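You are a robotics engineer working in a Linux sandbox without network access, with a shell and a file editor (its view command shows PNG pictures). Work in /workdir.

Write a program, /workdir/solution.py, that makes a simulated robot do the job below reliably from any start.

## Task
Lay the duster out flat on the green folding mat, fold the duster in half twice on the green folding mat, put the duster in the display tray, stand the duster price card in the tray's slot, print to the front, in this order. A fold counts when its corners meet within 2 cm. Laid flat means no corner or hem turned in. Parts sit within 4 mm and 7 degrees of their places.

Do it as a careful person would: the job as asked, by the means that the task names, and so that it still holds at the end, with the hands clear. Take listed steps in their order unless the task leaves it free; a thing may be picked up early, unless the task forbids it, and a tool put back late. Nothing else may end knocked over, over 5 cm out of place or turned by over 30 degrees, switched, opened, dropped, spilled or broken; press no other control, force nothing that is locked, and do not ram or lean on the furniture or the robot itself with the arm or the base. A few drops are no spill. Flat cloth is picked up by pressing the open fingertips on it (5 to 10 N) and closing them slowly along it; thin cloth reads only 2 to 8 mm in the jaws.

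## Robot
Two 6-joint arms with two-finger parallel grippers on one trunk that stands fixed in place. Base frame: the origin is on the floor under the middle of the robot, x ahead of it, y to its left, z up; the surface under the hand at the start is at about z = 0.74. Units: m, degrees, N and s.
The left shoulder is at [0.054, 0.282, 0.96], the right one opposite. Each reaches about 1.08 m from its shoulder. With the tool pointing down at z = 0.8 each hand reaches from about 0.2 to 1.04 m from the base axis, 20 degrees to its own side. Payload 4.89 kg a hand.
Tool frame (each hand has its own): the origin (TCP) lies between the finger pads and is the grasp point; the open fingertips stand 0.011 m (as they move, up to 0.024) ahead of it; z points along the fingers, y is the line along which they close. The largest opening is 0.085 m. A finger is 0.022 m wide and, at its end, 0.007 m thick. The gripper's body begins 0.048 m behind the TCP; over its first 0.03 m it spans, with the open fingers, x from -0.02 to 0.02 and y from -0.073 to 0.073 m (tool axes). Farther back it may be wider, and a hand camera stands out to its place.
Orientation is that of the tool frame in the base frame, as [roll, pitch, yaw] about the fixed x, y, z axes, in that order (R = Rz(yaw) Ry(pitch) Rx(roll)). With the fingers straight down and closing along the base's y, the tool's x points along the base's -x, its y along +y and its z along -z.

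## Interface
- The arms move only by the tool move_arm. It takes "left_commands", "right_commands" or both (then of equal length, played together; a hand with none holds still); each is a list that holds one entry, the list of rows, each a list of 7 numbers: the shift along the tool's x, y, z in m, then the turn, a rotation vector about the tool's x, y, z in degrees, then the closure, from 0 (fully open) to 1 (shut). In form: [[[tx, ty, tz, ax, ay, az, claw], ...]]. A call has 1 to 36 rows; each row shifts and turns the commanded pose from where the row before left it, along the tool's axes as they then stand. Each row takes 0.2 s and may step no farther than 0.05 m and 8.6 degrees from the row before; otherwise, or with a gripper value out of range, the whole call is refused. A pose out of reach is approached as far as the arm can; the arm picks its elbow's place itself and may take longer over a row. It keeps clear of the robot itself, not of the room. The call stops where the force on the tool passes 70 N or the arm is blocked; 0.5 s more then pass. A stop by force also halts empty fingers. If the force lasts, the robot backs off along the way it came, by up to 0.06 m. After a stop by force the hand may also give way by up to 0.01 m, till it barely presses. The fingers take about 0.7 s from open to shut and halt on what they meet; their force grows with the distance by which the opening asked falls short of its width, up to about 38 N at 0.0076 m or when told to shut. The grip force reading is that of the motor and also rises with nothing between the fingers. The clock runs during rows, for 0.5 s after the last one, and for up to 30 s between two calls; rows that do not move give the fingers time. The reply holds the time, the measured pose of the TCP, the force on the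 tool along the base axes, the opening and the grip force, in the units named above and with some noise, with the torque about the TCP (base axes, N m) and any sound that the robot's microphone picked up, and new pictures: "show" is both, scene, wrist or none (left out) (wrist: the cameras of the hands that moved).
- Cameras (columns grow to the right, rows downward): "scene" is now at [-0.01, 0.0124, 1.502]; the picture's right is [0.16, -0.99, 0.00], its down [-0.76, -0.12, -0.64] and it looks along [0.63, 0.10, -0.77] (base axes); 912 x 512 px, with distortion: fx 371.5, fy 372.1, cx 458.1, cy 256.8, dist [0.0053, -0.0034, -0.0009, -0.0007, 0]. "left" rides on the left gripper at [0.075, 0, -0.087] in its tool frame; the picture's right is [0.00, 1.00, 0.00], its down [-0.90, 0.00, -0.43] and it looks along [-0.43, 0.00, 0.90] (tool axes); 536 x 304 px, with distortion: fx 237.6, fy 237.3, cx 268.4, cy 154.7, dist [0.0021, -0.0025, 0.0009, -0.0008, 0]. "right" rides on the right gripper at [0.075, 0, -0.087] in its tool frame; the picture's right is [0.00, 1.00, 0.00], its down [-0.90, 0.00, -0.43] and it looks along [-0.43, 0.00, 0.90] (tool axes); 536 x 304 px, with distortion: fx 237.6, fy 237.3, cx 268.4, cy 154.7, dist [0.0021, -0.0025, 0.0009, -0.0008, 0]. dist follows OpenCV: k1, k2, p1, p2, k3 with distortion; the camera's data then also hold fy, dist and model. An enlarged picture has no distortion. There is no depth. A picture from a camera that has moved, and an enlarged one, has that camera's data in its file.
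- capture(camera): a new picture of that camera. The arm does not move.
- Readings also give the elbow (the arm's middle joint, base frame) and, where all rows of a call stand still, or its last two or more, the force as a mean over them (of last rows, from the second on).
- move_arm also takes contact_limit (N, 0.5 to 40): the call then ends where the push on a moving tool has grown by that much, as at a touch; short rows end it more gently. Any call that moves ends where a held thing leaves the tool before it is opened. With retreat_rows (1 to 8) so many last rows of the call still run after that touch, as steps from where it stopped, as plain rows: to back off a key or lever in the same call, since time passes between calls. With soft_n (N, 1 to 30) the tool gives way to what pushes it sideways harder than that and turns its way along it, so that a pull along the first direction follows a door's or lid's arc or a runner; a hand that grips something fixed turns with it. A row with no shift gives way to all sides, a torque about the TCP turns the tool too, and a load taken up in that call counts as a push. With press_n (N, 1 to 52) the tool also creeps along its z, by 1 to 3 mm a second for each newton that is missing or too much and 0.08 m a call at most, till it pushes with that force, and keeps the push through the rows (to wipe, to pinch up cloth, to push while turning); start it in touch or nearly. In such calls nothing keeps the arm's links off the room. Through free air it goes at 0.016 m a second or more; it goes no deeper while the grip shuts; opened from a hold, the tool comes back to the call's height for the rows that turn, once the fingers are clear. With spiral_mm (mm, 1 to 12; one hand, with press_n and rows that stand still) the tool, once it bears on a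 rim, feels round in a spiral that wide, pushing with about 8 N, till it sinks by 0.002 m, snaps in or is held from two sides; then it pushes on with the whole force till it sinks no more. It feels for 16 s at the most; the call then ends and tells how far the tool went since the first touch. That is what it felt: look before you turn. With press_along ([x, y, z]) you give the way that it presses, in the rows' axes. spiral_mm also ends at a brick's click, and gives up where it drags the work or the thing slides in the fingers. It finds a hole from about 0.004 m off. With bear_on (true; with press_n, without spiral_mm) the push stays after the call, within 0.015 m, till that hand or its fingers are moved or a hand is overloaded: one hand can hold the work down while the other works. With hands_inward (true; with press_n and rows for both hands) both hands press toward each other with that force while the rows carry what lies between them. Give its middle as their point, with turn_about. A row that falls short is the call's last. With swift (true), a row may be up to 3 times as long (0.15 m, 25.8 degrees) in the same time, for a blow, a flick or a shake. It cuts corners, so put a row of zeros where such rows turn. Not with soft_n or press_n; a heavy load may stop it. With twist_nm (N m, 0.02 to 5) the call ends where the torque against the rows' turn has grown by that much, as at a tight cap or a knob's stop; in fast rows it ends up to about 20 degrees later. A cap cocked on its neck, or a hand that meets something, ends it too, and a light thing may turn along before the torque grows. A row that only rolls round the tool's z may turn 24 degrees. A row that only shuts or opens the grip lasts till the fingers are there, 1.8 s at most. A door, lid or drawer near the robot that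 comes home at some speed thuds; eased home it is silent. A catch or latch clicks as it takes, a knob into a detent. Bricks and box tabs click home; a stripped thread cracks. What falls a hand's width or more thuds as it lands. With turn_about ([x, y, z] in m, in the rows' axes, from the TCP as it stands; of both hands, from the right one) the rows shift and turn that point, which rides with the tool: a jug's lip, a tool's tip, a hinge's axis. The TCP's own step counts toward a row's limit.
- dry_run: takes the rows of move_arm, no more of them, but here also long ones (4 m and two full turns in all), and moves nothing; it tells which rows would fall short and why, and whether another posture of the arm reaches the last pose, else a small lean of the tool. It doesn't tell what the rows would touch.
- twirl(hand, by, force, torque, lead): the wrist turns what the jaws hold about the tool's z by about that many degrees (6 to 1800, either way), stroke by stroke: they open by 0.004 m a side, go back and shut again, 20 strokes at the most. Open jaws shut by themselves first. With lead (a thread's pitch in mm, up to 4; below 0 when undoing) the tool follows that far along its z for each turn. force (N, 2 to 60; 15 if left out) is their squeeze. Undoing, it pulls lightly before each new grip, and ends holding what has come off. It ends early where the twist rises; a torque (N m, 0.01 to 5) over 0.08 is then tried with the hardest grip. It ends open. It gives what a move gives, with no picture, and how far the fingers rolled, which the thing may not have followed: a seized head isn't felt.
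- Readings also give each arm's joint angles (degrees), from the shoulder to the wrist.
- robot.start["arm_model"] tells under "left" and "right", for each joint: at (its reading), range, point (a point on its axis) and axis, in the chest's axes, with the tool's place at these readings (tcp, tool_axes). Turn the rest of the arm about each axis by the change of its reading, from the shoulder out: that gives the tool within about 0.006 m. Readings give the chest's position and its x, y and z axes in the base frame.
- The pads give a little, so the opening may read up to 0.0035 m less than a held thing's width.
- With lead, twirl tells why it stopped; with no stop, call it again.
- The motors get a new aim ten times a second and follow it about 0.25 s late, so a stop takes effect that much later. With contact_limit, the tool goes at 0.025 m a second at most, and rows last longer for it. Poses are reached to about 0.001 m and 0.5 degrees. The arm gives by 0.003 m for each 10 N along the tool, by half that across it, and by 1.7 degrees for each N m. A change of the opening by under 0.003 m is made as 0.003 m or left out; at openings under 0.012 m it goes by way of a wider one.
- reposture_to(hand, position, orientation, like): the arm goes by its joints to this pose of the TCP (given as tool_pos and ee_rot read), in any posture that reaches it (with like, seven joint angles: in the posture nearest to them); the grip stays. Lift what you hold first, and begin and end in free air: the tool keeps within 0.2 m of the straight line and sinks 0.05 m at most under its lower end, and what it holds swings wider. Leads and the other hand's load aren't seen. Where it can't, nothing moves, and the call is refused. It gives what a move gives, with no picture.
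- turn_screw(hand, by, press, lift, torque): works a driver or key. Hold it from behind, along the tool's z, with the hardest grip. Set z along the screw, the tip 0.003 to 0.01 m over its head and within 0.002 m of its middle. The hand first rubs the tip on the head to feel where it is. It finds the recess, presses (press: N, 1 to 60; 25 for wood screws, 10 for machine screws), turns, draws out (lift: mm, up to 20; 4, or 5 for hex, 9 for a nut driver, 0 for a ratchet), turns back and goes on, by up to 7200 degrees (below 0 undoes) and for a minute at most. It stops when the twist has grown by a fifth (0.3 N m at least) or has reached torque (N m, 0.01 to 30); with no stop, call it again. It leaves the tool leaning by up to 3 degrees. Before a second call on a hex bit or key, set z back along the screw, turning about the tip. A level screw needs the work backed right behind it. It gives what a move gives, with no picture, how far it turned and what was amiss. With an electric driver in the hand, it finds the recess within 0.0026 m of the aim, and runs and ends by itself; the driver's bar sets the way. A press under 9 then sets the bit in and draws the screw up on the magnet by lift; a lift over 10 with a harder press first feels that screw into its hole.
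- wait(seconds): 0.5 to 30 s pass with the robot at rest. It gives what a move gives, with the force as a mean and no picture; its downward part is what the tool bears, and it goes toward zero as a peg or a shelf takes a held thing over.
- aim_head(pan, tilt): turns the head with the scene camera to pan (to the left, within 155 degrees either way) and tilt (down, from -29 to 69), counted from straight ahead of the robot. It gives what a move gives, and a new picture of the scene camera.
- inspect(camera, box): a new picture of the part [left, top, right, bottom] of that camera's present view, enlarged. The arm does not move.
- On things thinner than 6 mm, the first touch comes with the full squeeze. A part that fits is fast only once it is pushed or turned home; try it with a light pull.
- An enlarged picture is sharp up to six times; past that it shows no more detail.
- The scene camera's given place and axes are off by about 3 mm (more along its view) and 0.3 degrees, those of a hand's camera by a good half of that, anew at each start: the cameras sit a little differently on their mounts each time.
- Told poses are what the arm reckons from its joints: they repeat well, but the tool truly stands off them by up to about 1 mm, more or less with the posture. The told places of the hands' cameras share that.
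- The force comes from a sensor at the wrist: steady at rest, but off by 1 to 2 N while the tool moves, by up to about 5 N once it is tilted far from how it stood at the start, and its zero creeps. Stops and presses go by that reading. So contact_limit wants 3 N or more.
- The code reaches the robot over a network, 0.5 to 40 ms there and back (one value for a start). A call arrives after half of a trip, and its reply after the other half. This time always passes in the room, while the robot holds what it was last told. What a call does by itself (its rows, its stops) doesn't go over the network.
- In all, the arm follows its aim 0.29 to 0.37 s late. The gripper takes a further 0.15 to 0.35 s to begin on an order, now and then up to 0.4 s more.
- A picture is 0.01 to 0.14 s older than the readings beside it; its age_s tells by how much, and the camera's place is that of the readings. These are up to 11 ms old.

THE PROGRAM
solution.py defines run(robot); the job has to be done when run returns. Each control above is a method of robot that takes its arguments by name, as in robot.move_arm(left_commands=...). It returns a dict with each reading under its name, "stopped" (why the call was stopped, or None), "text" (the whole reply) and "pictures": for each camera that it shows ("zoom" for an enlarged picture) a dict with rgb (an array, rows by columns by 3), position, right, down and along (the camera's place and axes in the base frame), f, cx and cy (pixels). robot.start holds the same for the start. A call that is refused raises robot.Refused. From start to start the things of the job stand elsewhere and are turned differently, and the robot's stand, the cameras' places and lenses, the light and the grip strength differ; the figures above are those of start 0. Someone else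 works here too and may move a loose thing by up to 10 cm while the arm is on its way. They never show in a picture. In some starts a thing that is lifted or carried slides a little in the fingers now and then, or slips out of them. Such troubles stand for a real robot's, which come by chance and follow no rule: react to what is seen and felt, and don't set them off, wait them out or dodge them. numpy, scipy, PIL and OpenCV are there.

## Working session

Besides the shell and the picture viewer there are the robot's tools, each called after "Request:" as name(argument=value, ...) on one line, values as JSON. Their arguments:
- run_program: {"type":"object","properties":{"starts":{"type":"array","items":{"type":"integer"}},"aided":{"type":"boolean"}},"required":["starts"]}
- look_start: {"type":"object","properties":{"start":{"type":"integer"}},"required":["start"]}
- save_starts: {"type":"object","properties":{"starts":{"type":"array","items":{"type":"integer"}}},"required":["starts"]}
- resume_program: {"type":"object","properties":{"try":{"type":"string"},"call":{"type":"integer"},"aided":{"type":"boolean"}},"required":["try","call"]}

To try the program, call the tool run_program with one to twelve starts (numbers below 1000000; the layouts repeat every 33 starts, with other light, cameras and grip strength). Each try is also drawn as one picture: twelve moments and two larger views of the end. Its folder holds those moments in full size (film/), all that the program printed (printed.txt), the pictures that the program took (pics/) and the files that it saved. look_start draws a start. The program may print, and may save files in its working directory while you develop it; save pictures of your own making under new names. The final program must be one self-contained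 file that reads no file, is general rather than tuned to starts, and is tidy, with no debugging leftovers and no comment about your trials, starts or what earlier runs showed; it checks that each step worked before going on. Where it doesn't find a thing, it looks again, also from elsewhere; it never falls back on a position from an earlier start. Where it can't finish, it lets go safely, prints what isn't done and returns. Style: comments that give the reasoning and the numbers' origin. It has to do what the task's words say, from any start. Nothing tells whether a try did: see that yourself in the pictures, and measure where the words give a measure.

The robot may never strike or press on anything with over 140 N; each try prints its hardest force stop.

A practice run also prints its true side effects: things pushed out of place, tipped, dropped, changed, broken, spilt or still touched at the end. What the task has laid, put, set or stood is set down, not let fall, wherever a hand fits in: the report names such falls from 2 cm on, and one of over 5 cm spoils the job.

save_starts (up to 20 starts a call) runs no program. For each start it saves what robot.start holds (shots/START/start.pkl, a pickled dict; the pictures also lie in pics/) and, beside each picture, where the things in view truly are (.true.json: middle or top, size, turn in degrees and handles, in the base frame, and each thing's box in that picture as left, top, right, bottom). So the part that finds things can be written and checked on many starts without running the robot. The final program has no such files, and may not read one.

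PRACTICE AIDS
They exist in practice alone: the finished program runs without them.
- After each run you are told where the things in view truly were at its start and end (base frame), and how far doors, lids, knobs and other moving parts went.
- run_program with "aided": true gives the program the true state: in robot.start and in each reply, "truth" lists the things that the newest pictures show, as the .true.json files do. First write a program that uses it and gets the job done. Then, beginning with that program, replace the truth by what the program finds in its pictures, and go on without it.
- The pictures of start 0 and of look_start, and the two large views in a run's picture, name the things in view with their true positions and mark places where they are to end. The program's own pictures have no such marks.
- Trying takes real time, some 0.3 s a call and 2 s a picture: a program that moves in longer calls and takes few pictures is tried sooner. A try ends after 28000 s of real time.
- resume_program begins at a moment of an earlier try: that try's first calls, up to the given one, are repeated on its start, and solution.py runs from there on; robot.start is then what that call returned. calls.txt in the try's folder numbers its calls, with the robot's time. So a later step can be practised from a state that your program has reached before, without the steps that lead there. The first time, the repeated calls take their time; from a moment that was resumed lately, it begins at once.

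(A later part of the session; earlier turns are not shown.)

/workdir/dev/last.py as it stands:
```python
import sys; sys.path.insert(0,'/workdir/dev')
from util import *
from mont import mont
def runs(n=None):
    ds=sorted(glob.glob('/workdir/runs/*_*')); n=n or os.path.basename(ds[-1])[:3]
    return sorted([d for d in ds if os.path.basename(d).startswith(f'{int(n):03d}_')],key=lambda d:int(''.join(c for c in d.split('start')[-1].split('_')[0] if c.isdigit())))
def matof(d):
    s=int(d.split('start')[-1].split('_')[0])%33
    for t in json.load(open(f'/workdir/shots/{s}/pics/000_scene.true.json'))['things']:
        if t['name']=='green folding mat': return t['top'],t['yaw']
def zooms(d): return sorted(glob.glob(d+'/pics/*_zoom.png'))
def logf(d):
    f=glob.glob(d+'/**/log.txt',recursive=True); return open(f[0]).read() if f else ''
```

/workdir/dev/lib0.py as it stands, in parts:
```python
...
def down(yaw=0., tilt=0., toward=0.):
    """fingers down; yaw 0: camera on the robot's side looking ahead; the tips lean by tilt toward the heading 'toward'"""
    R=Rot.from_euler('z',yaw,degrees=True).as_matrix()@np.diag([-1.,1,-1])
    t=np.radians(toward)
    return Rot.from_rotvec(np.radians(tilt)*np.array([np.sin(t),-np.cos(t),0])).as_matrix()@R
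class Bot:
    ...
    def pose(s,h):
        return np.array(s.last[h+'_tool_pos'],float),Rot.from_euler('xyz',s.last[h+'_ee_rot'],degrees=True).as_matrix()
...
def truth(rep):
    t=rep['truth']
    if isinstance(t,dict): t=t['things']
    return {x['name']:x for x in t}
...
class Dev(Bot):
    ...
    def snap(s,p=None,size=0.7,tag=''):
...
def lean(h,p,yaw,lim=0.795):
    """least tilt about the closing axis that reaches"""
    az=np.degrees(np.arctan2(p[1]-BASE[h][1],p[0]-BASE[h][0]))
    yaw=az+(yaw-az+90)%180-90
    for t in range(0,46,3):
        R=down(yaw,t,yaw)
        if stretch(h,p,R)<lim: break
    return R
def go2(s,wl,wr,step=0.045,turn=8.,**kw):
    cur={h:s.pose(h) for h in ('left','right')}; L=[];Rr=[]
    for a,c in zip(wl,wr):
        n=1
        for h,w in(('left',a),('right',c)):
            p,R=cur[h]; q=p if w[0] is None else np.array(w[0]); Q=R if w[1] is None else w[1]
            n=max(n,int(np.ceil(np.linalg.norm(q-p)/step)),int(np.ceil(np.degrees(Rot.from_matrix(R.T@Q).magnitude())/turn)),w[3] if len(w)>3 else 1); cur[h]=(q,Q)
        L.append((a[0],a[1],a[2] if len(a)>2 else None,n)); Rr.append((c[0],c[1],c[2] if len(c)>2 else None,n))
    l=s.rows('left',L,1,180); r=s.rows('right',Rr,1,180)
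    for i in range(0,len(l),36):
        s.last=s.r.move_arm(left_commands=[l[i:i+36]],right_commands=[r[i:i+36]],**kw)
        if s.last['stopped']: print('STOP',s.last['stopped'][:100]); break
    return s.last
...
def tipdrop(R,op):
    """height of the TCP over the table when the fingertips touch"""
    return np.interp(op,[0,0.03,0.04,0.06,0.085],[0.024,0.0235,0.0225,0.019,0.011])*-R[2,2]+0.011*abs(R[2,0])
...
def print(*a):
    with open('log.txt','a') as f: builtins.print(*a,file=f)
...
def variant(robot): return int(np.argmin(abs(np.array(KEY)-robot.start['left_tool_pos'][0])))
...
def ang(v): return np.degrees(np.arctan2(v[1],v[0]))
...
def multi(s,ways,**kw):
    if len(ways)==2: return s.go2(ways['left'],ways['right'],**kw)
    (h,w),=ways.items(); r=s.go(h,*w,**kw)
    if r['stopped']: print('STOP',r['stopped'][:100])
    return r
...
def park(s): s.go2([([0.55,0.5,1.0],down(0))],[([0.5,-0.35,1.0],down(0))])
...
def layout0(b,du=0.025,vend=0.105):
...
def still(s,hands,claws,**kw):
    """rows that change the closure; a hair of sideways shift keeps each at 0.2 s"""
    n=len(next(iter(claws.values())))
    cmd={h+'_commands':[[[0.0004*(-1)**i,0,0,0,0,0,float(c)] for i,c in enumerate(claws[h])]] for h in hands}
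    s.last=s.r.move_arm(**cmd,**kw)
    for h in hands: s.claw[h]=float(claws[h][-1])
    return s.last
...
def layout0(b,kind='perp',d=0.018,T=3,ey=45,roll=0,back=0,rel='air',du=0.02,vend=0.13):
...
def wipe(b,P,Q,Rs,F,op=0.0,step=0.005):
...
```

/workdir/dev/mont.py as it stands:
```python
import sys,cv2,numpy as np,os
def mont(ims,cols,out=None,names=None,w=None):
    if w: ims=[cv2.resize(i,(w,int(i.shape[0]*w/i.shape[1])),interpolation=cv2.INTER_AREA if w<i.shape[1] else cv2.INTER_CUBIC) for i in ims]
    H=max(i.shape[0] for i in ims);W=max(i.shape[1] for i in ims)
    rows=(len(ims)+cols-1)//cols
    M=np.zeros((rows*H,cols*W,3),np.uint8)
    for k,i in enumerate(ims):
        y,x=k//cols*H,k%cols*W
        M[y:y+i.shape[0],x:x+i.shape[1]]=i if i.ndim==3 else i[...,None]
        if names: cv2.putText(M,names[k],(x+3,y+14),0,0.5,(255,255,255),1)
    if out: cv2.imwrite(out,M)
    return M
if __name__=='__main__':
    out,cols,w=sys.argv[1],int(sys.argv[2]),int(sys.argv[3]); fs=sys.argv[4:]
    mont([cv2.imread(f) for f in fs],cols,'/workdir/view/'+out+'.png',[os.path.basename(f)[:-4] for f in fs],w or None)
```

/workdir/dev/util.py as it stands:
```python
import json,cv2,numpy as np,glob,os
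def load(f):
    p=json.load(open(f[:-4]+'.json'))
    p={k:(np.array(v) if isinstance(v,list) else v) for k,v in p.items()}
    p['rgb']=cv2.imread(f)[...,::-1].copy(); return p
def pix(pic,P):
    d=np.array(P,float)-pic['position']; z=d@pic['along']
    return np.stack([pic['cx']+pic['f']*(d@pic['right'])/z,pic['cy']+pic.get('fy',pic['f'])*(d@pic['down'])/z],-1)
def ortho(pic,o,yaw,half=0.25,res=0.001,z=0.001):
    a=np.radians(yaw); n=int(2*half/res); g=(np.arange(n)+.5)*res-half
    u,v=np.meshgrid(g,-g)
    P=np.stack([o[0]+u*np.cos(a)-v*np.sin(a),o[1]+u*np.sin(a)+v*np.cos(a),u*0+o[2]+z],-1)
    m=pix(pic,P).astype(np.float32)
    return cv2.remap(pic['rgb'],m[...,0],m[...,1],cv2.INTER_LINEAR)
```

View /workdir/view/a.png

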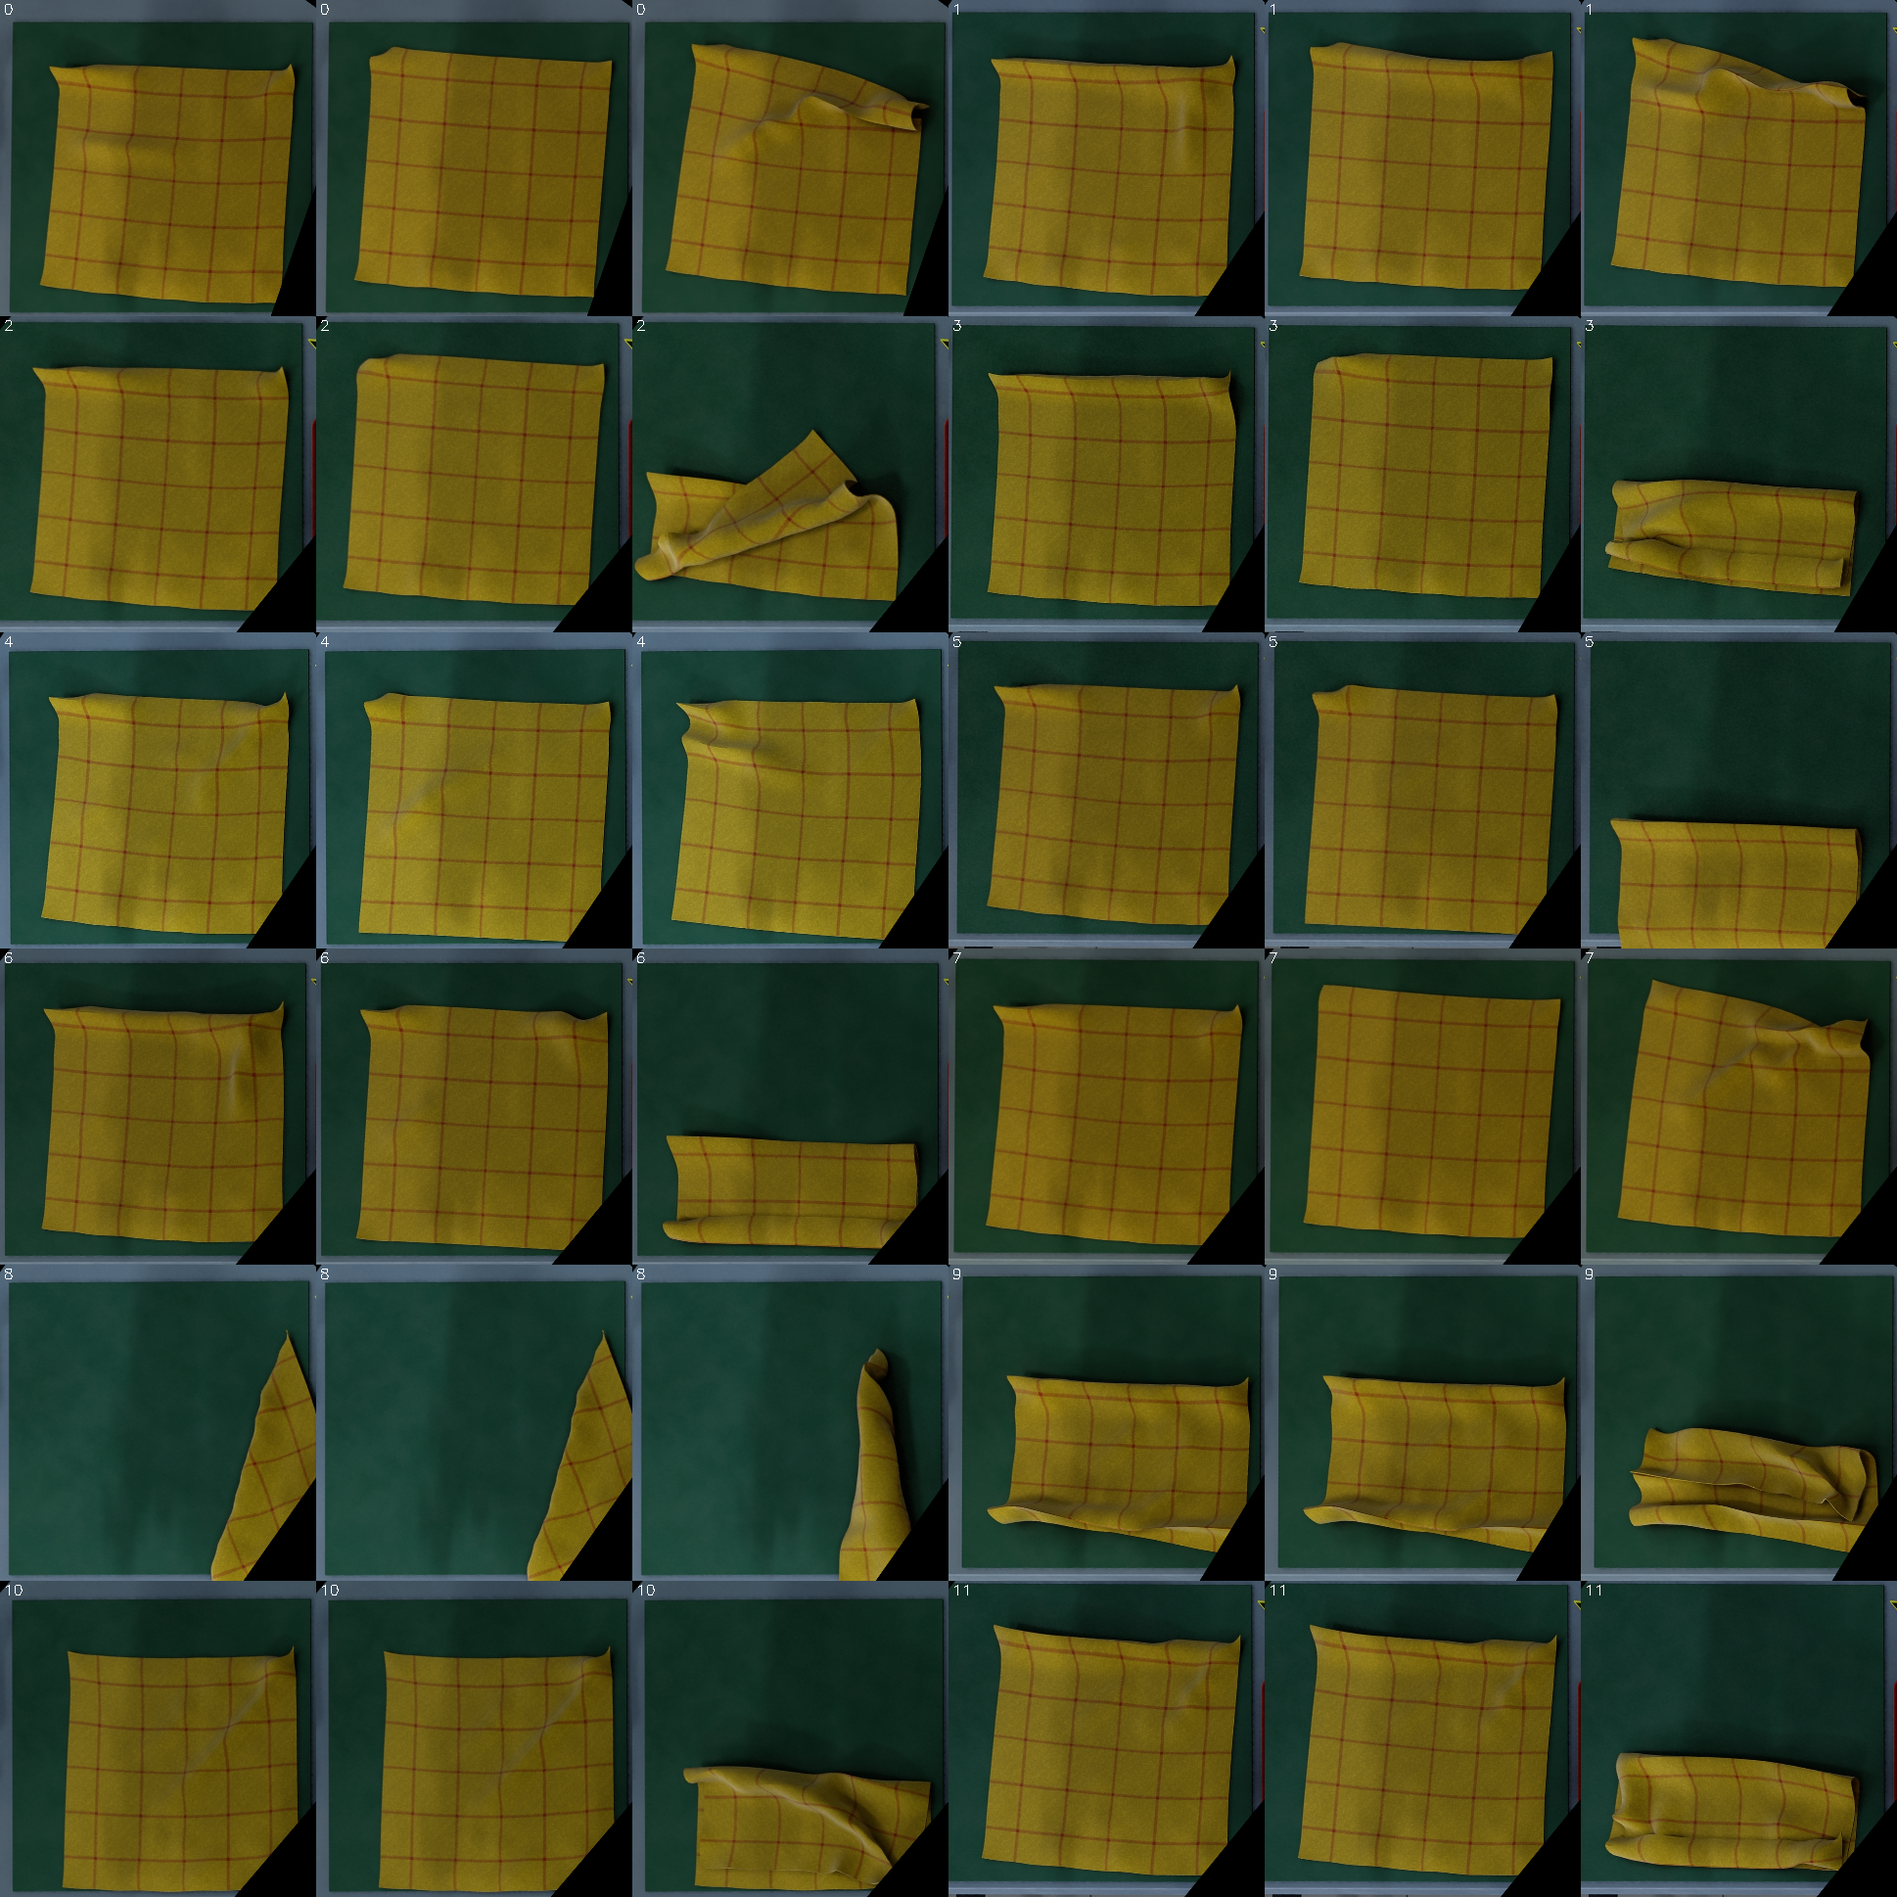

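```bash
cd /workdir && cat >> dev/lib0.py <<'EOF'
def corners(b):
    z=b.r.inspect(camera='scene',box=b.box); d=truth(z)['duster']; b.oc=np.array(d['own_corners']); return d
def flat0(b,du=0.03,vend=0.12):
    S={'left':-1,'right':1}; eu,ev=b.M[:,0],b.M[:,1]
    layout0(b,du=du,vend=vend,d=.013,T=5,rel='press')
    b.snap(size=0.64); oc=b.oc.copy(); src={'left':oc[3],'right':oc[2]}
    P={h:src[h]-(S[h]*eu+ev)*0.012/2**.5 for h in H}
    Q={h:P[h]+0.03*(S[h]*eu*0.26+ev*0.97) for h in H}
    wipe(b,P,Q,{h:lean(h,Q[h]+[0,0,0.02],ang(S[h]*eu+ev),0.805) for h in H},4)
EOF
cat > dev/e9.py <<'EOF'
def run(robot):
    b=Dev(robot); t=time.time(); k=variant(robot); rng=np.random.default_rng(k)
    flat0(b,vend=0.14)
    S={'left':-1,'right':1}; eu,ev=b.M[:,0],b.M[:,1]
    for it in range(5):
        b.park(); b.snap(size=0.64)
        oc=b.oc.copy(); oc[:,2]=0.742; src={'left':oc[0],'right':oc[1]}
        eu=oc[1]-oc[0]; eu/=np.linalg.norm(eu); ev=np.cross(Z,eu)
        d=[.004,.008,.012,.018,.025][(it+k)%5]; F=[3,6,10][k%3]; op=[.035,.06][(k//3)%2]; tilt=[0,0,20,-20][(k//6*2+it)%4]
        P={};Rs={}
        for h in H:
            off=(-S[h]*eu+ev)/2**.5; y=ang(off); Rs[h]=down(y,tilt,y); P[h]=src[h]+off*d
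            P[h]=P[h]-Rs[h][:,2]*[1,1,0]*0.02
        c=1-op/0.085
        at=lambda h,z:[P[h][0],P[h][1],0.742+tipdrop(Rs[h],op)+z]
        b.multi({h:[(at(h,0.07),Rs[h],c),(at(h,0.025),Rs[h]),(at(h,0.002),Rs[h],c,2)] for h in P})
        t0=b.last['t']; cm=1-0.018/0.085
        if it<2:
            b.still(P,{h:[c]*4+list(np.linspace(c,cm,5)[1:])+[cm]*2 for h in P},press_n=F,show='wrist')
            r=b.still(P,{h:list(np.linspace(cm,1,5)[1:])+[1]*4 for h in P},press_n=F,show='wrist')
        else: r=b.still(P,{h:[c]*4+list(np.linspace(c,1,9)[1:])+[1]*4 for h in P},press_n=F)
        if r['stopped']: b.still(P,{h:[1]*6 for h in P},press_n=F)
        w0=[b.last[h+'_grip_width'] for h in H]; dt=b.last['t']-t0
        p={h:b.pose(h)[0] for h in H}
        for j in range(2):
            r=b.go2(*[[(p[h]+Z*0.03+ev*0.012,None)] for h in H])
            if not r['stopped']: break
        w=[b.last[h+'_grip_width'] for h in H]
        print('G',k,it,'d',d,'F',F,'op',op,'tilt',tilt,'dt',round(dt,1),w0,w,[int(x>0.0008) for x in w])
        b.multi({h:[(p[h]+Z*0.003+ev*0.012,None),(None,None,0.5),(p[h]+Z*0.05+ev*0.012,None)] for h in H})
        if it==4: break
        P={h:src[h]+(-S[h]*eu+ev)*0.012/2**.5+ev*0.012 for h in H}
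        Q={h:P[h]+0.028*(S[h]*eu*0.4-ev*0.9) for h in H}
        wipe(b,P,Q,{h:down(ang(-S[h]*eu+ev)) for h in H},4)
    print('t',b.last['t'],'real',time.time()-t)
EOF
sed -i "s/print('STOP'/0 and print('STOP'/" dev/lib0.py; sed -i "s/if s.last\['stopped'\]: 0 and print('STOP',s.last\['stopped'\]\[:100\]); break/if s.last['stopped']: print('STOP',s.last['stopped'][:80]); break/" dev/lib0.py; sed -i "s/0 and print('STOP'/print('STOP'/" dev/lib0.py
cat dev/lib0.py dev/e9.py > solution.py
```

```text
(no output)
```

Request:
run_program(starts=[33,66,99,132,165,198,231,264,297,330,363,396], aided=true)

```text
start 33: the program ran to its end; ended at 217 s after 63 calls; force stops 0; side effects: none; picture: runs/014_start33/film.png
truly, at the start (base frame, m): duster middle [0.859, 0.192, 0.759], its own corners [[0.842, 0.275, 0.743], [0.771, 0.186, 0.743], [0.803, 0.039, 0.743], [0.993, 0.248, 0.743]], 41% lying open; green folding mat top [0.776, 0.206, 0.742], turned -135.0 degrees; tray top [0.497, 0.005, 0.744], turned -135.0 degrees; duster price card middle [0.64, -0.088, 0.782], turned -139.0 degrees; card stand middle [0.641, -0.089, 0.752], turned -139.0 degrees; travel bottle middle [0.893, 0.493, 0.793], turned -163.0 degrees; display tray middle [0.502, 0.001, 0.765], turned -135.0 degrees; price ticket middle [0.981, 0.447, 0.808], turned -135.0 degrees; travel bottle middle [0.936, 0.556, 0.793], turned -150.0 degrees
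truly, at the end (base frame, m): duster middle [0.734, 0.226, 0.744], its own corners [[0.781, 0.431, 0.747], [0.52, 0.257, 0.737], [0.711, 0.003, 0.745], [0.945, 0.217, 0.743]], 93% lying open; green folding mat top [0.776, 0.206, 0.742], turned -135.0 degrees; tray top [0.497, 0.005, 0.744], turned -135.0 degrees; duster price card middle [0.64, -0.088, 0.782], turned -139.0 degrees; travel bottle middle [0.893, 0.493, 0.793], turned -163.0 degrees; price ticket middle [0.981, 0.447, 0.808], turned -135.0 degrees; travel bottle middle [0.936, 0.556, 0.793], turned -150.0 degrees; display tray middle [0.502, 0.001, 0.765], turned -135.0 degrees; card stand middle [0.641, -0.089, 0.752], turned -139.0 degrees; counter rack middle [1.172, 0.56, 0.79], turned -135.0 degrees

start 66: the program ran to its end; ended at 195 s after 64 calls; force stops 0; side effects: none; picture: runs/014_start66/film.png
truly, at the start (base frame, m): duster middle [0.859, 0.192, 0.759], its own corners [[0.842, 0.275, 0.743], [0.771, 0.186, 0.743], [0.803, 0.039, 0.743], [0.993, 0.248, 0.743]], 41% lying open; green folding mat top [0.776, 0.206, 0.742], turned -135.0 degrees; tray top [0.497, 0.005, 0.744], turned -135.0 degrees; duster price card middle [0.64, -0.088, 0.782], turned -139.0 degrees; card stand middle [0.641, -0.089, 0.752], turned -139.0 degrees; display tray middle [0.502, 0.001, 0.765], turned -135.0 degrees; travel bottle middle [0.893, 0.493, 0.793], turned -163.0 degrees; price ticket middle [0.981, 0.447, 0.808], turned -135.0 degrees
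truly, at the end (base frame, m): duster middle [0.76, 0.21, 0.744], its own corners [[0.808, 0.409, 0.743], [0.548, 0.25, 0.743], [0.713, -0.004, 0.746], [0.967, 0.172, 0.75]], 97% lying open; green folding mat top [0.776, 0.206, 0.742], turned -135.0 degrees; tray top [0.497, 0.005, 0.744], turned -135.0 degrees; duster price card middle [0.64, -0.088, 0.782], turned -139.0 degrees; travel bottle middle [0.893, 0.493, 0.793], turned -163.0 degrees; price ticket middle [0.981, 0.447, 0.808], turned -135.0 degrees; travel bottle middle [0.936, 0.556, 0.793], turned -150.0 degrees; display tray middle [0.502, 0.001, 0.765], turned -135.0 degrees; travel bottle middle [0.999, 0.599, 0.793], turned -95.0 degrees; card stand middle [0.641, -0.089, 0.752], turned -139.0 degrees; counter rack middle [1.172, 0.56, 0.79], turned -135.0 degrees

start 99: the program ran to its end; ended at 191 s after 71 calls; force stops 0; side effects: none; picture: runs/014_start99/film.png
truly, at the start (base frame, m): duster middle [0.859, 0.192, 0.759], its own corners [[0.842, 0.275, 0.743], [0.771, 0.186, 0.743], [0.803, 0.039, 0.743], [0.993, 0.248, 0.743]], 41% lying open; green folding mat top [0.776, 0.206, 0.742], turned -135.0 degrees; tray top [0.497, 0.005, 0.744], turned -135.0 degrees; duster price card middle [0.64, -0.088, 0.782], turned -139.0 degrees; card stand middle [0.641, -0.089, 0.752], turned -139.0 degrees; display tray middle [0.502, 0.001, 0.765], turned -135.0 degrees
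truly, at the end (base frame, m): duster middle [0.751, 0.205, 0.744], its own corners [[0.794, 0.403, 0.745], [0.535, 0.242, 0.743], [0.706, -0.008, 0.747], [0.962, 0.171, 0.756]], 93% lying open; green folding mat top [0.776, 0.206, 0.742], turned -135.0 degrees; tray top [0.497, 0.005, 0.744], turned -135.0 degrees; duster price card middle [0.64, -0.088, 0.782], turned -139.0 degrees; travel bottle middle [0.893, 0.493, 0.793], turned -163.0 degrees; price ticket middle [0.981, 0.447, 0.808], turned -135.0 degrees; travel bottle middle [0.936, 0.556, 0.793], turned -150.0 degrees; display tray middle [0.502, 0.001, 0.765], turned -135.0 degrees; travel bottle middle [0.999, 0.599, 0.793], turned -95.0 degrees; card stand middle [0.641, -0.089, 0.752], turned -139.0 degrees; counter rack middle [1.172, 0.56, 0.79], turned -135.0 degrees

start 132: the program ran to its end; ended at 197 s after 63 calls; force stops 0; side effects: none; picture: runs/014_start132/film.png
truly, at the start (base frame, m): duster middle [0.859, 0.192, 0.759], its own corners [[0.842, 0.275, 0.743], [0.771, 0.186, 0.743], [0.803, 0.039, 0.743], [0.993, 0.248, 0.743]], 41% lying open; green folding mat top [0.776, 0.206, 0.742], turned -135.0 degrees; tray top [0.497, 0.005, 0.744], turned -135.0 degrees; duster price card middle [0.64, -0.088, 0.782], turned -139.0 degrees; card stand middle [0.641, -0.089, 0.752], turned -139.0 degrees; display tray middle [0.502, 0.001, 0.765], turned -135.0 degrees
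truly, at the end (base frame, m): duster middle [0.736, 0.223, 0.746], its own corners [[0.754, 0.387, 0.771], [0.536, 0.221, 0.743], [0.715, 0.007, 0.747], [0.929, 0.219, 0.743]], 87% lying open; green folding mat top [0.776, 0.206, 0.742], turned -135.0 degrees; tray top [0.497, 0.005, 0.744], turned -135.0 degrees; duster price card middle [0.64, -0.088, 0.782], turned -139.0 degrees; travel bottle middle [0.893, 0.493, 0.793], turned -163.0 degrees; price ticket middle [0.981, 0.447, 0.808], turned -135.0 degrees; travel bottle middle [0.936, 0.556, 0.793], turned -150.0 degrees; display tray middle [0.502, 0.001, 0.765], turned -135.0 degrees; card stand middle [0.641, -0.089, 0.752], turned -139.0 degrees; counter rack middle [1.172, 0.56, 0.79], turned -135.0 degrees

start 165: the program ran to its end; ended at 166 s after 65 calls; force stops 0; side effects: none; picture: runs/014_start165/film.png
truly, at the start (base frame, m): duster middle [0.859, 0.192, 0.759], its own corners [[0.842, 0.275, 0.743], [0.771, 0.186, 0.743], [0.803, 0.039, 0.743], [0.993, 0.248, 0.743]], 41% lying open; green folding mat top [0.776, 0.206, 0.742], turned -135.0 degrees; tray top [0.497, 0.005, 0.744], turned -135.0 degrees; duster price card middle [0.64, -0.088, 0.782], turned -139.0 degrees; card stand middle [0.641, -0.089, 0.752], turned -139.0 degrees; display tray middle [0.502, 0.001, 0.765], turned -135.0 degrees; travel bottle middle [0.893, 0.493, 0.793], turned -163.0 degrees; price ticket middle [0.981, 0.447, 0.808], turned -135.0 degrees; travel bottle middle [0.936, 0.556, 0.793], turned -150.0 degrees
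truly, at the end (base frame, m): duster middle [0.754, 0.193, 0.746], its own corners [[0.75, 0.389, 0.743], [0.554, 0.201, 0.744], [0.724, -0.022, 0.746], [0.942, 0.183, 0.743]], 87% lying open; green folding mat top [0.776, 0.206, 0.742], turned -135.0 degrees; tray top [0.497, 0.005, 0.744], turned -135.0 degrees; duster price card middle [0.64, -0.088, 0.782], turned -139.0 degrees; travel bottle middle [0.893, 0.493, 0.793], turned -163.0 degrees; price ticket middle [0.981, 0.447, 0.808], turned -135.0 degrees; display tray middle [0.502, 0.001, 0.765], turned -135.0 degrees; travel bottle middle [0.936, 0.556, 0.793], turned -150.0 degrees; card stand middle [0.641, -0.089, 0.752], turned -139.0 degrees; travel bottle middle [0.999, 0.599, 0.793], turned -95.0 degrees; counter rack middle [1.172, 0.56, 0.79], turned -135.0 degrees

start 198: the program ran to its end; ended at 174 s after 65 calls; force stops 0; side effects: none; picture: runs/014_start198/film.png
truly, at the start (base frame, m): duster middle [0.859, 0.192, 0.759], its own corners [[0.842, 0.275, 0.743], [0.771, 0.186, 0.743], [0.803, 0.039, 0.743], [0.993, 0.248, 0.743]], 41% lying open; green folding mat top [0.776, 0.206, 0.742], turned -135.0 degrees; tray top [0.497, 0.005, 0.744], turned -135.0 degrees; duster price card middle [0.64, -0.088, 0.782], turned -139.0 degrees; card stand middle [0.641, -0.089, 0.752], turned -139.0 degrees; display tray middle [0.502, 0.001, 0.765], turned -135.0 degrees; travel bottle middle [0.893, 0.493, 0.793], turned -163.0 degrees; price ticket middle [0.981, 0.447, 0.808], turned -135.0 degrees; travel bottle middle [0.936, 0.556, 0.793], turned -150.0 degrees
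truly, at the end (base frame, m): duster middle [0.714, 0.23, 0.744], its own corners [[0.767, 0.424, 0.77], [0.531, 0.269, 0.696], [0.657, 0.02, 0.747], [0.927, 0.187, 0.743]], 90% lying open; green folding mat top [0.776, 0.206, 0.742], turned -135.0 degrees; tray top [0.497, 0.005, 0.744], turned -135.0 degrees; duster price card middle [0.64, -0.088, 0.782], turned -139.0 degrees; travel bottle middle [0.893, 0.493, 0.793], turned -163.0 degrees; price ticket middle [0.981, 0.447, 0.808], turned -135.0 degrees; travel bottle middle [0.936, 0.556, 0.793], turned -150.0 degrees; display tray middle [0.502, 0.001, 0.765], turned -135.0 degrees; travel bottle middle [0.999, 0.599, 0.793], turned -95.0 degrees; card stand middle [0.641, -0.089, 0.752], turned -139.0 degrees; counter rack middle [1.172, 0.56, 0.79], turned -135.0 degrees

start 231: the program ran to its end; ended at 180 s after 61 calls; force stops 0; side effects: none; picture: runs/014_start231/film.png
truly, at the start (base frame, m): duster middle [0.859, 0.192, 0.759], its own corners [[0.842, 0.275, 0.743], [0.771, 0.186, 0.743], [0.803, 0.039, 0.743], [0.993, 0.248, 0.743]], 41% lying open; green folding mat top [0.776, 0.206, 0.742], turned -135.0 degrees; tray top [0.497, 0.005, 0.744], turned -135.0 degrees; duster price card middle [0.64, -0.088, 0.782], turned -139.0 degrees; travel bottle middle [0.893, 0.493, 0.793], turned -163.0 degrees; card stand middle [0.641, -0.089, 0.752], turned -139.0 degrees; price ticket middle [0.981, 0.447, 0.808], turned -135.0 degrees; travel bottle middle [0.936, 0.556, 0.793], turned -150.0 degrees; display tray middle [0.502, 0.001, 0.765], turned -135.0 degrees; price ticket middle [1.042, 0.508, 0.808], turned -135.0 degrees; travel bottle middle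 [0.999, 0.599, 0.793], turned -95.0 degrees
truly, at the end (base frame, m): duster middle [0.749, 0.226, 0.745], its own corners [[0.789, 0.403, 0.743], [0.533, 0.263, 0.739], [0.719, 0.006, 0.747], [0.936, 0.214, 0.743]], 90% lying open; green folding mat top [0.776, 0.206, 0.742], turned -135.0 degrees; tray top [0.497, 0.005, 0.744], turned -135.0 degrees; duster price card middle [0.64, -0.088, 0.782], turned -139.0 degrees; travel bottle middle [0.893, 0.493, 0.793], turned -163.0 degrees; price ticket middle [0.981, 0.447, 0.808], turned -135.0 degrees; travel bottle middle [0.936, 0.556, 0.793], turned -150.0 degrees; display tray middle [0.502, 0.001, 0.765], turned -135.0 degrees; price ticket middle [1.042, 0.508, 0.808], turned -135.0 degrees; travel bottle middle [0.999, 0.599, 0.793], turned -95.0 degrees; price ticket middle [1.103, 0.569, 0.809], turned -135.0 degrees; card stand middle [0.641, -0.089, 0.752], turned -139.0 degrees; counter rack middle [1.172, 0.56, 0.79], turned -135.0 degrees

start 264: the program ran to its end; ended at 177 s after 64 calls; force stops 0; side effects: none; picture: runs/014_start264/film.png
truly, at the start (base frame, m): duster middle [0.859, 0.192, 0.759], its own corners [[0.842, 0.275, 0.743], [0.771, 0.186, 0.743], [0.803, 0.039, 0.743], [0.993, 0.248, 0.743]], 41% lying open; green folding mat top [0.776, 0.206, 0.742], turned -135.0 degrees; tray top [0.497, 0.005, 0.744], turned -135.0 degrees; duster price card middle [0.64, -0.088, 0.782], turned -139.0 degrees; card stand middle [0.641, -0.089, 0.752], turned -139.0 degrees; display tray middle [0.502, 0.001, 0.765], turned -135.0 degrees
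truly, at the end (base frame, m): duster middle [0.733, 0.239, 0.744], its own corners [[0.716, 0.448, 0.741], [0.519, 0.241, 0.742], [0.732, 0.014, 0.745], [0.946, 0.248, 0.743]], 96% lying open; green folding mat top [0.776, 0.206, 0.742], turned -135.0 degrees; tray top [0.497, 0.005, 0.744], turned -135.0 degrees; duster price card middle [0.64, -0.088, 0.782], turned -139.0 degrees; travel bottle middle [0.893, 0.493, 0.793], turned -163.0 degrees; travel bottle middle [0.936, 0.556, 0.793], turned -150.0 degrees; display tray middle [0.502, 0.001, 0.765], turned -135.0 degrees; price ticket middle [0.981, 0.447, 0.808], turned -135.0 degrees; travel bottle middle [0.999, 0.599, 0.793], turned -95.0 degrees; price ticket middle [1.042, 0.508, 0.808], turned -135.0 degrees; card stand middle [0.641, -0.089, 0.752], turned -139.0 degrees; price ticket middle [1.103, 0.569, 0.809], turned -135.0 degrees

start 297: the program ran to its end; ended at 182 s after 63 calls; force stops 0; side effects: none; picture: runs/014_start297/film.png
truly, at the start (base frame, m): duster middle [0.859, 0.192, 0.759], its own corners [[0.842, 0.275, 0.743], [0.771, 0.186, 0.743], [0.803, 0.039, 0.743], [0.993, 0.248, 0.743]], 41% lying open; green folding mat top [0.776, 0.206, 0.742], turned -135.0 degrees; tray top [0.497, 0.005, 0.744], turned -135.0 degrees; duster price card middle [0.64, -0.088, 0.782], turned -139.0 degrees; card stand middle [0.641, -0.089, 0.752], turned -139.0 degrees; display tray middle [0.502, 0.001, 0.765], turned -135.0 degrees
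truly, at the end (base frame, m): duster middle [0.746, 0.232, 0.746], its own corners [[0.792, 0.433, 0.746], [0.539, 0.278, 0.741], [0.698, 0.019, 0.747], [0.931, 0.206, 0.743]], 89% lying open; green folding mat top [0.776, 0.206, 0.742], turned -135.0 degrees; duster price card middle [0.64, -0.088, 0.782], turned -139.0 degrees; travel bottle middle [0.893, 0.493, 0.793], turned -163.0 degrees; price ticket middle [0.981, 0.447, 0.808], turned -135.0 degrees; travel bottle middle [0.936, 0.556, 0.793], turned -150.0 degrees; price ticket middle [1.042, 0.508, 0.808], turned -135.0 degrees; travel bottle middle [0.999, 0.599, 0.793], turned -95.0 degrees; display tray middle [0.502, 0.001, 0.765], turned -135.0 degrees; price ticket middle [1.103, 0.569, 0.809], turned -135.0 degrees; card stand middle [0.641, -0.089, 0.752], turned -139.0 degrees; counter rack middle [1.172, 0.56, 0.79], turned -135.0 degrees; price ticket middle [1.164, 0.63, 0.808], turned -135.0 degrees

start 330: the program ran to its end; ended at 207 s after 60 calls; force stops 0; side effects: none; picture: runs/014_start330/film.png
truly, at the start (base frame, m): duster middle [0.859, 0.192, 0.759], its own corners [[0.842, 0.275, 0.743], [0.771, 0.186, 0.743], [0.803, 0.039, 0.743], [0.993, 0.248, 0.743]], 41% lying open; green folding mat top [0.776, 0.206, 0.742], turned -135.0 degrees; tray top [0.497, 0.005, 0.744], turned -135.0 degrees; duster price card middle [0.64, -0.088, 0.782], turned -139.0 degrees; card stand middle [0.641, -0.089, 0.752], turned -139.0 degrees; display tray middle [0.502, 0.001, 0.765], turned -135.0 degrees
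truly, at the end (base frame, m): duster middle [0.741, 0.211, 0.745], its own corners [[0.716, 0.42, 0.754], [0.542, 0.18, 0.745], [0.748, -0.01, 0.747], [0.929, 0.229, 0.743]], 90% lying open; green folding mat top [0.776, 0.206, 0.742], turned -135.0 degrees; tray top [0.497, 0.005, 0.744], turned -135.0 degrees; duster price card middle [0.64, -0.088, 0.782], turned -139.0 degrees; travel bottle middle [0.893, 0.493, 0.793], turned -163.0 degrees; display tray middle [0.502, 0.001, 0.765], turned -135.0 degrees; price ticket middle [0.981, 0.447, 0.808], turned -135.0 degrees; travel bottle middle [0.936, 0.556, 0.793], turned -150.0 degrees; card stand middle [0.641, -0.089, 0.752], turned -139.0 degrees; price ticket middle [1.042, 0.508, 0.808], turned -135.0 degrees; travel bottle middle [0.999, 0.599, 0.793], turned -95.0 degrees; price ticket middle [1.103, 0.569, 0.809], turned -135.0 degrees

start 363: the program ran to its end; ended at 200 s after 65 calls; force stops 0; side effects: none; picture: runs/014_start363/film.png
truly, at the start (base frame, m): duster middle [0.859, 0.192, 0.759], its own corners [[0.842, 0.275, 0.743], [0.771, 0.186, 0.743], [0.803, 0.039, 0.743], [0.993, 0.248, 0.743]], 41% lying open; green folding mat top [0.776, 0.206, 0.742], turned -135.0 degrees; tray top [0.497, 0.005, 0.744], turned -135.0 degrees; duster price card middle [0.64, -0.088, 0.782], turned -139.0 degrees; card stand middle [0.641, -0.089, 0.752], turned -139.0 degrees; display tray middle [0.502, 0.001, 0.765], turned -135.0 degrees
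truly, at the end (base frame, m): duster middle [0.731, 0.238, 0.745], its own corners [[0.758, 0.428, 0.759], [0.53, 0.269, 0.739], [0.7, 0.022, 0.746], [0.941, 0.228, 0.744]], 83% lying open; green folding mat top [0.776, 0.206, 0.742], turned -135.0 degrees; tray top [0.497, 0.005, 0.744], turned -135.0 degrees; duster price card middle [0.64, -0.088, 0.782], turned -139.0 degrees; travel bottle middle [0.893, 0.493, 0.793], turned -163.0 degrees; price ticket middle [0.981, 0.447, 0.808], turned -135.0 degrees; travel bottle middle [0.936, 0.556, 0.793], turned -150.0 degrees; display tray middle [0.502, 0.001, 0.765], turned -135.0 degrees; price ticket middle [1.042, 0.508, 0.808], turned -135.0 degrees; card stand middle [0.641, -0.089, 0.752], turned -139.0 degrees; price ticket middle [1.103, 0.569, 0.809], turned -135.0 degrees; counter rack middle [1.172, 0.56, 0.79], turned -135.0 degrees

start 396: the program ran to its end; ended at 165 s after 66 calls; force stops 0; side effects: none; picture: runs/014_start396/film.png
truly, at the start (base frame, m): duster middle [0.859, 0.192, 0.759], its own corners [[0.842, 0.275, 0.743], [0.771, 0.186, 0.743], [0.803, 0.039, 0.743], [0.993, 0.248, 0.743]], 41% lying open; green folding mat top [0.776, 0.206, 0.742], turned -135.0 degrees; tray top [0.497, 0.005, 0.744], turned -135.0 degrees; duster price card middle [0.64, -0.088, 0.782], turned -139.0 degrees; card stand middle [0.641, -0.089, 0.752], turned -139.0 degrees; display tray middle [0.502, 0.001, 0.765], turned -135.0 degrees; travel bottle middle [0.893, 0.493, 0.793], turned -163.0 degrees; price ticket middle [0.981, 0.447, 0.808], turned -135.0 degrees; travel bottle middle [0.936, 0.556, 0.793], turned -150.0 degrees
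truly, at the end (base frame, m): duster middle [0.724, 0.222, 0.745], its own corners [[0.764, 0.429, 0.745], [0.56, 0.24, 0.743], [0.658, 0.018, 0.747], [0.936, 0.168, 0.743]], 87% lying open; green folding mat top [0.776, 0.206, 0.742], turned -135.0 degrees; tray top [0.497, 0.005, 0.744], turned -135.0 degrees; duster price card middle [0.64, -0.088, 0.782], turned -139.0 degrees; travel bottle middle [0.893, 0.493, 0.793], turned -163.0 degrees; price ticket middle [0.981, 0.447, 0.808], turned -135.0 degrees; travel bottle middle [0.936, 0.556, 0.793], turned -150.0 degrees; price ticket middle [1.042, 0.508, 0.808], turned -135.0 degrees; display tray middle [0.502, 0.001, 0.765], turned -135.0 degrees; price ticket middle [1.103, 0.569, 0.809], turned -135.0 degrees; card stand middle [0.641, -0.089, 0.752], turned -139.0 degrees; counter rack middle [1.172, 0.56, 0.79], turned -135.0 degrees
```

```bash
cd /workdir && cat runs/014_*/log.txt | grep '^G' | sort -k5,5n -k11,11n -k7,7n | cut -c1-120; python3 - <<'EOF'
import sys; sys.path.insert(0,'dev')
from last import *
ims=[];nm=[]
for k,d in enumerate(runs()):
    if k>5: break
    for h in('left','right'):
        for f in sorted(glob.glob(d+f'/pics/*_{h}.png'))[1:5]:
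            ims.append(cv2.imread(f)[150:304,168:368]); nm.append(f'{k}{h[0]}')
mont(ims,8,'view/a.png',nm,240)
EOF
```

```text
G 9 1 d 0.004 F 3 op 0.06 tilt -20 dt 10.5 [0.0017, 0.0014] [0.0017, 0.0014] [1, 1]
G 2 3 d 0.004 F 10 op 0.035 tilt -20 dt 11.0 [0.0016, 0.0064] [0.0016, 0.0] [1, 0]
G 0 0 d 0.004 F 3 op 0.035 tilt 0 dt 22.2 [0.0015, 0.0] [0.0015, 0.0] [1, 0]
G 1 4 d 0.004 F 6 op 0.035 tilt 0 dt 15.9 [0.002, 0.0012] [0.002, 0.0012] [1, 1]
G 4 1 d 0.004 F 6 op 0.06 tilt 0 dt 10.9 [0.0016, 0.0013] [0.0016, 0.0] [1, 0]
G 7 3 d 0.004 F 6 op 0.035 tilt 0 dt 9.1 [0.0016, 0.0016] [0.0016, 0.0013] [1, 1]
G 5 0 d 0.004 F 10 op 0.06 tilt 0 dt 10.8 [0.0038, 0.0056] [0.0018, 0.0] [1, 0]
G 8 2 d 0.004 F 10 op 0.035 tilt 0 dt 10.3 [0.0044, 0.0013] [0.0, 0.0008] [0, 0]
G 3 2 d 0.004 F 3 op 0.06 tilt 20 dt 10.5 [0.0023, 0.0] [0.0023, 0.0] [1, 0]
G 6 4 d 0.004 F 3 op 0.035 tilt 20 dt 10.6 [0.0039, 0.0] [0.0028, 0.0] [1, 0]
G 10 0 d 0.004 F 6 op 0.06 tilt 20 dt 19.8 [0.0, 0.0] [0.0, 0.0] [0, 0]
G 11 4 d 0.004 F 10 op 0.06 tilt 20 dt 3.6 [0.0, 0.0032] [0.0, 0.0032] [0, 1]
G 3 3 d 0.008 F 3 op 0.06 tilt -20 dt 10.5 [0.0021, 0.0] [0.0021, 0.0] [1, 0]
G 10 1 d 0.008 F 6 op 0.06 tilt -20 dt 6.7 [0.0014, 0.0014] [0.0014, 0.0014] [1, 1]
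G 0 1 d 0.008 F 3 op 0.035 tilt 0 dt 25.9 [0.002, 0.0008] [0.002, 0.0] [1, 0]
G 9 2 d 0.008 F 3 op 0.06 tilt 0 dt 20.4 [0.0017, 0.0014] [0.0017, 0.0014] [1, 1]
G 1 0 d 0.008 F 6 op 0.035 tilt 0 dt 16.4 [0.0027, 0.0] [0.0024, 0.0] [1, 0]
G 2 4 d 0.008 F 10 op 0.035 tilt 0 dt 8.7 [0.0021, 0.0044] [0.0021, 0.0] [1, 0]
G 5 1 d 0.008 F 10 op 0.06 tilt 0 dt 6.6 [0.0018, 0.0003] [0.0018, 0.0] [1, 0]
G 8 3 d 0.008 F 10 op 0.035 tilt 0 dt 5.1 [0.0021, 0.0008] [0.0021, 0.0008] [1, 0]
G 6 0 d 0.008 F 3 op 0.035 tilt 20 dt 8.0 [0.0, 0.0] [0.0, 0.0] [0, 0]
G 4 2 d 0.008 F 6 op 0.06 tilt 20 dt 6.0 [0.0, 0.0] [0.0, 0.0] [0, 0]
G 7 4 d 0.008 F 6 op 0.035 tilt 20 dt 10.4 [0.0045, 0.0] [0.004, 0.0] [1, 0]
G 11 0 d 0.008 F 10 op 0.06 tilt 20 dt 5.2 [0.0, 0.0] [0.0, 0.0] [0, 0]
G 6 1 d 0.012 F 3 op 0.035 tilt -20 dt 16.0 [0.002, 0.0] [0.002, 0.0] [1, 0]
G 4 3 d 0.012 F 6 op 0.06 tilt -20 dt 9.6 [0.002, 0.0016] [0.002, 0.0] [1, 0]
G 11 1 d 0.012 F 10 op 0.06 tilt -20 dt 6.3 [0.0015, 0.0] [0.0015, 0.0] [1, 0]
G 3 4 d 0.012 F 3 op 0.06 tilt 0 dt 16.4 [0.0023, 0.0021] [0.0023, 0.0021] [1, 1]
G 9 3 d 0.012 F 3 op 0.06 tilt 0 dt 24.9 [0.0024, 0.0017] [0.0024, 0.0017] [1, 1]
G 1 1 d 0.012 F 6 op 0.035 tilt 0 dt 7.0 [0.002, 0.0] [0.002, 0.0] [1, 0]
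G 10 2 d 0.012 F 6 op 0.06 tilt 0 dt 15.7 [0.0083, 0.0065] [0.0025, 0.0] [1, 0]
G 2 0 d 0.012 F 10 op 0.035 tilt 0 dt 6.8 [0.0023, 0.0] [0.0023, 0.0] [1, 0]
G 0 2 d 0.012 F 3 op 0.035 tilt 20 dt 10.2 [0.0, 0.0] [0.0, 0.0] [0, 0]
G 7 0 d 0.012 F 6 op 0.035 tilt 20 dt 11.7 [0.0019, 0.0] [0.0019, 0.0] [1, 0]
G 5 2 d 0.012 F 10 op 0.06 tilt 20 dt 5.5 [0.0, 0.0] [0.0, 0.0] [0, 0]
G 8 4 d 0.012 F 10 op 0.035 tilt 20 dt 10.2 [0.0031, 0.0] [0.0021, 0.0] [1, 0]
G 0 3 d 0.018 F 3 op 0.035 tilt -20 dt 10.4 [0.0024, 0.0028] [0.0024, 0.002] [1, 1]
G 7 1 d 0.018 F 6 op 0.035 tilt -20 dt 12.1 [0.0019, 0.0] [0.0019, 0.0] [1, 0]
G 5 3 d 0.018 F 10 op 0.06 tilt -20 dt 10.3 [0.0059, 0.0084] [0.0021, 0.0021] [1, 1]
G 3 0 d 0.018 F 3 op 0.06 tilt 0 dt 25.4 [0.0017, 0.0023] [0.0017, 0.0023] [1, 1]
G 6 2 d 0.018 F 3 op 0.035 tilt 0 dt 6.3 [0.0025, 0.0] [0.0025, 0.0] [1, 0]
G 10 3 d 0.018 F 6 op 0.06 tilt 0 dt 9.7 [0.0068, 0.0022] [0.0025, 0.0022] [1, 1]
G 4 4 d 0.018 F 6 op 0.06 tilt 0 dt 9.6 [0.0023, 0.0032] [0.0023, 0.0029] [1, 1]
G 11 2 d 0.018 F 10 op 0.06 tilt 0 dt 5.9 [0.0024, 0.002] [0.0024, 0.002] [1, 1]
G 2 1 d 0.018 F 10 op 0.035 tilt 0 dt 12.7 [0.0037, 0.0] [0.0023, 0.0] [1, 0]
G 9 4 d 0.018 F 3 op 0.06 tilt 20 dt 19.6 [0.002, 0.002] [0.002, 0.002] [1, 1]
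G 1 2 d 0.018 F 6 op 0.035 tilt 20 dt 12.7 [0.002, 0.0] [0.002, 0.0] [1, 0]
G 8 0 d 0.018 F 10 op 0.035 tilt 20 dt 11.1 [0.0029, 0.0] [0.0023, 0.0] [1, 0]
G 1 3 d 0.025 F 6 op 0.035 tilt -20 dt 5.5 [0.0, 0.0] [0.0, 0.0] [0, 0]
G 8 1 d 0.025 F 10 op 0.035 tilt -20 dt 11.7 [0.0057, 0.0] [0.0023, 0.0] [1, 0]
G 0 4 d 0.025 F 3 op 0.035 tilt 0 dt 10.2 [0.0024, 0.0] [0.0024, 0.0] [1, 0]
G 3 1 d 0.025 F 3 op 0.06 tilt 0 dt 11.8 [0.0032, 0.0027] [0.0027, 0.0023] [1, 1]
G 6 3 d 0.025 F 3 op 0.035 tilt 0 dt 9.2 [0.0053, 0.0] [0.0048, 0.0] [1, 0]
G 4 0 d 0.025 F 6 op 0.06 tilt 0 dt 8.3 [0.002, 0.002] [0.002, 0.002] [1, 1]
G 7 2 d 0.025 F 6 op 0.035 tilt 0 dt 9.3 [0.0051, 0.0] [0.0, 0.0] [0, 0]
G 11 3 d 0.025 F 10 op 0.06 tilt 0 dt 9.3 [0.0041, 0.0] [0.0032, 0.0] [1, 0]
G 5 4 d 0.025 F 10 op 0.06 tilt 0 dt 10.1 [0.008, 0.0066] [0.0024, 0.0] [1, 0]
G 9 0 d 0.025 F 3 op 0.06 tilt 20 dt 8.0 [0.002, 0.0] [0.002, 0.0] [1, 0]
G 10 4 d 0.025 F 6 op 0.06 tilt 20 dt 14.8 [0.0104, 0.0029] [0.0043, 0.0029] [1, 1]
G 2 2 d 0.025 F 10 op 0.035 tilt 20 dt 9.3 [0.0048, 0.0053] [0.0023, 0.0] [1, 0]
```

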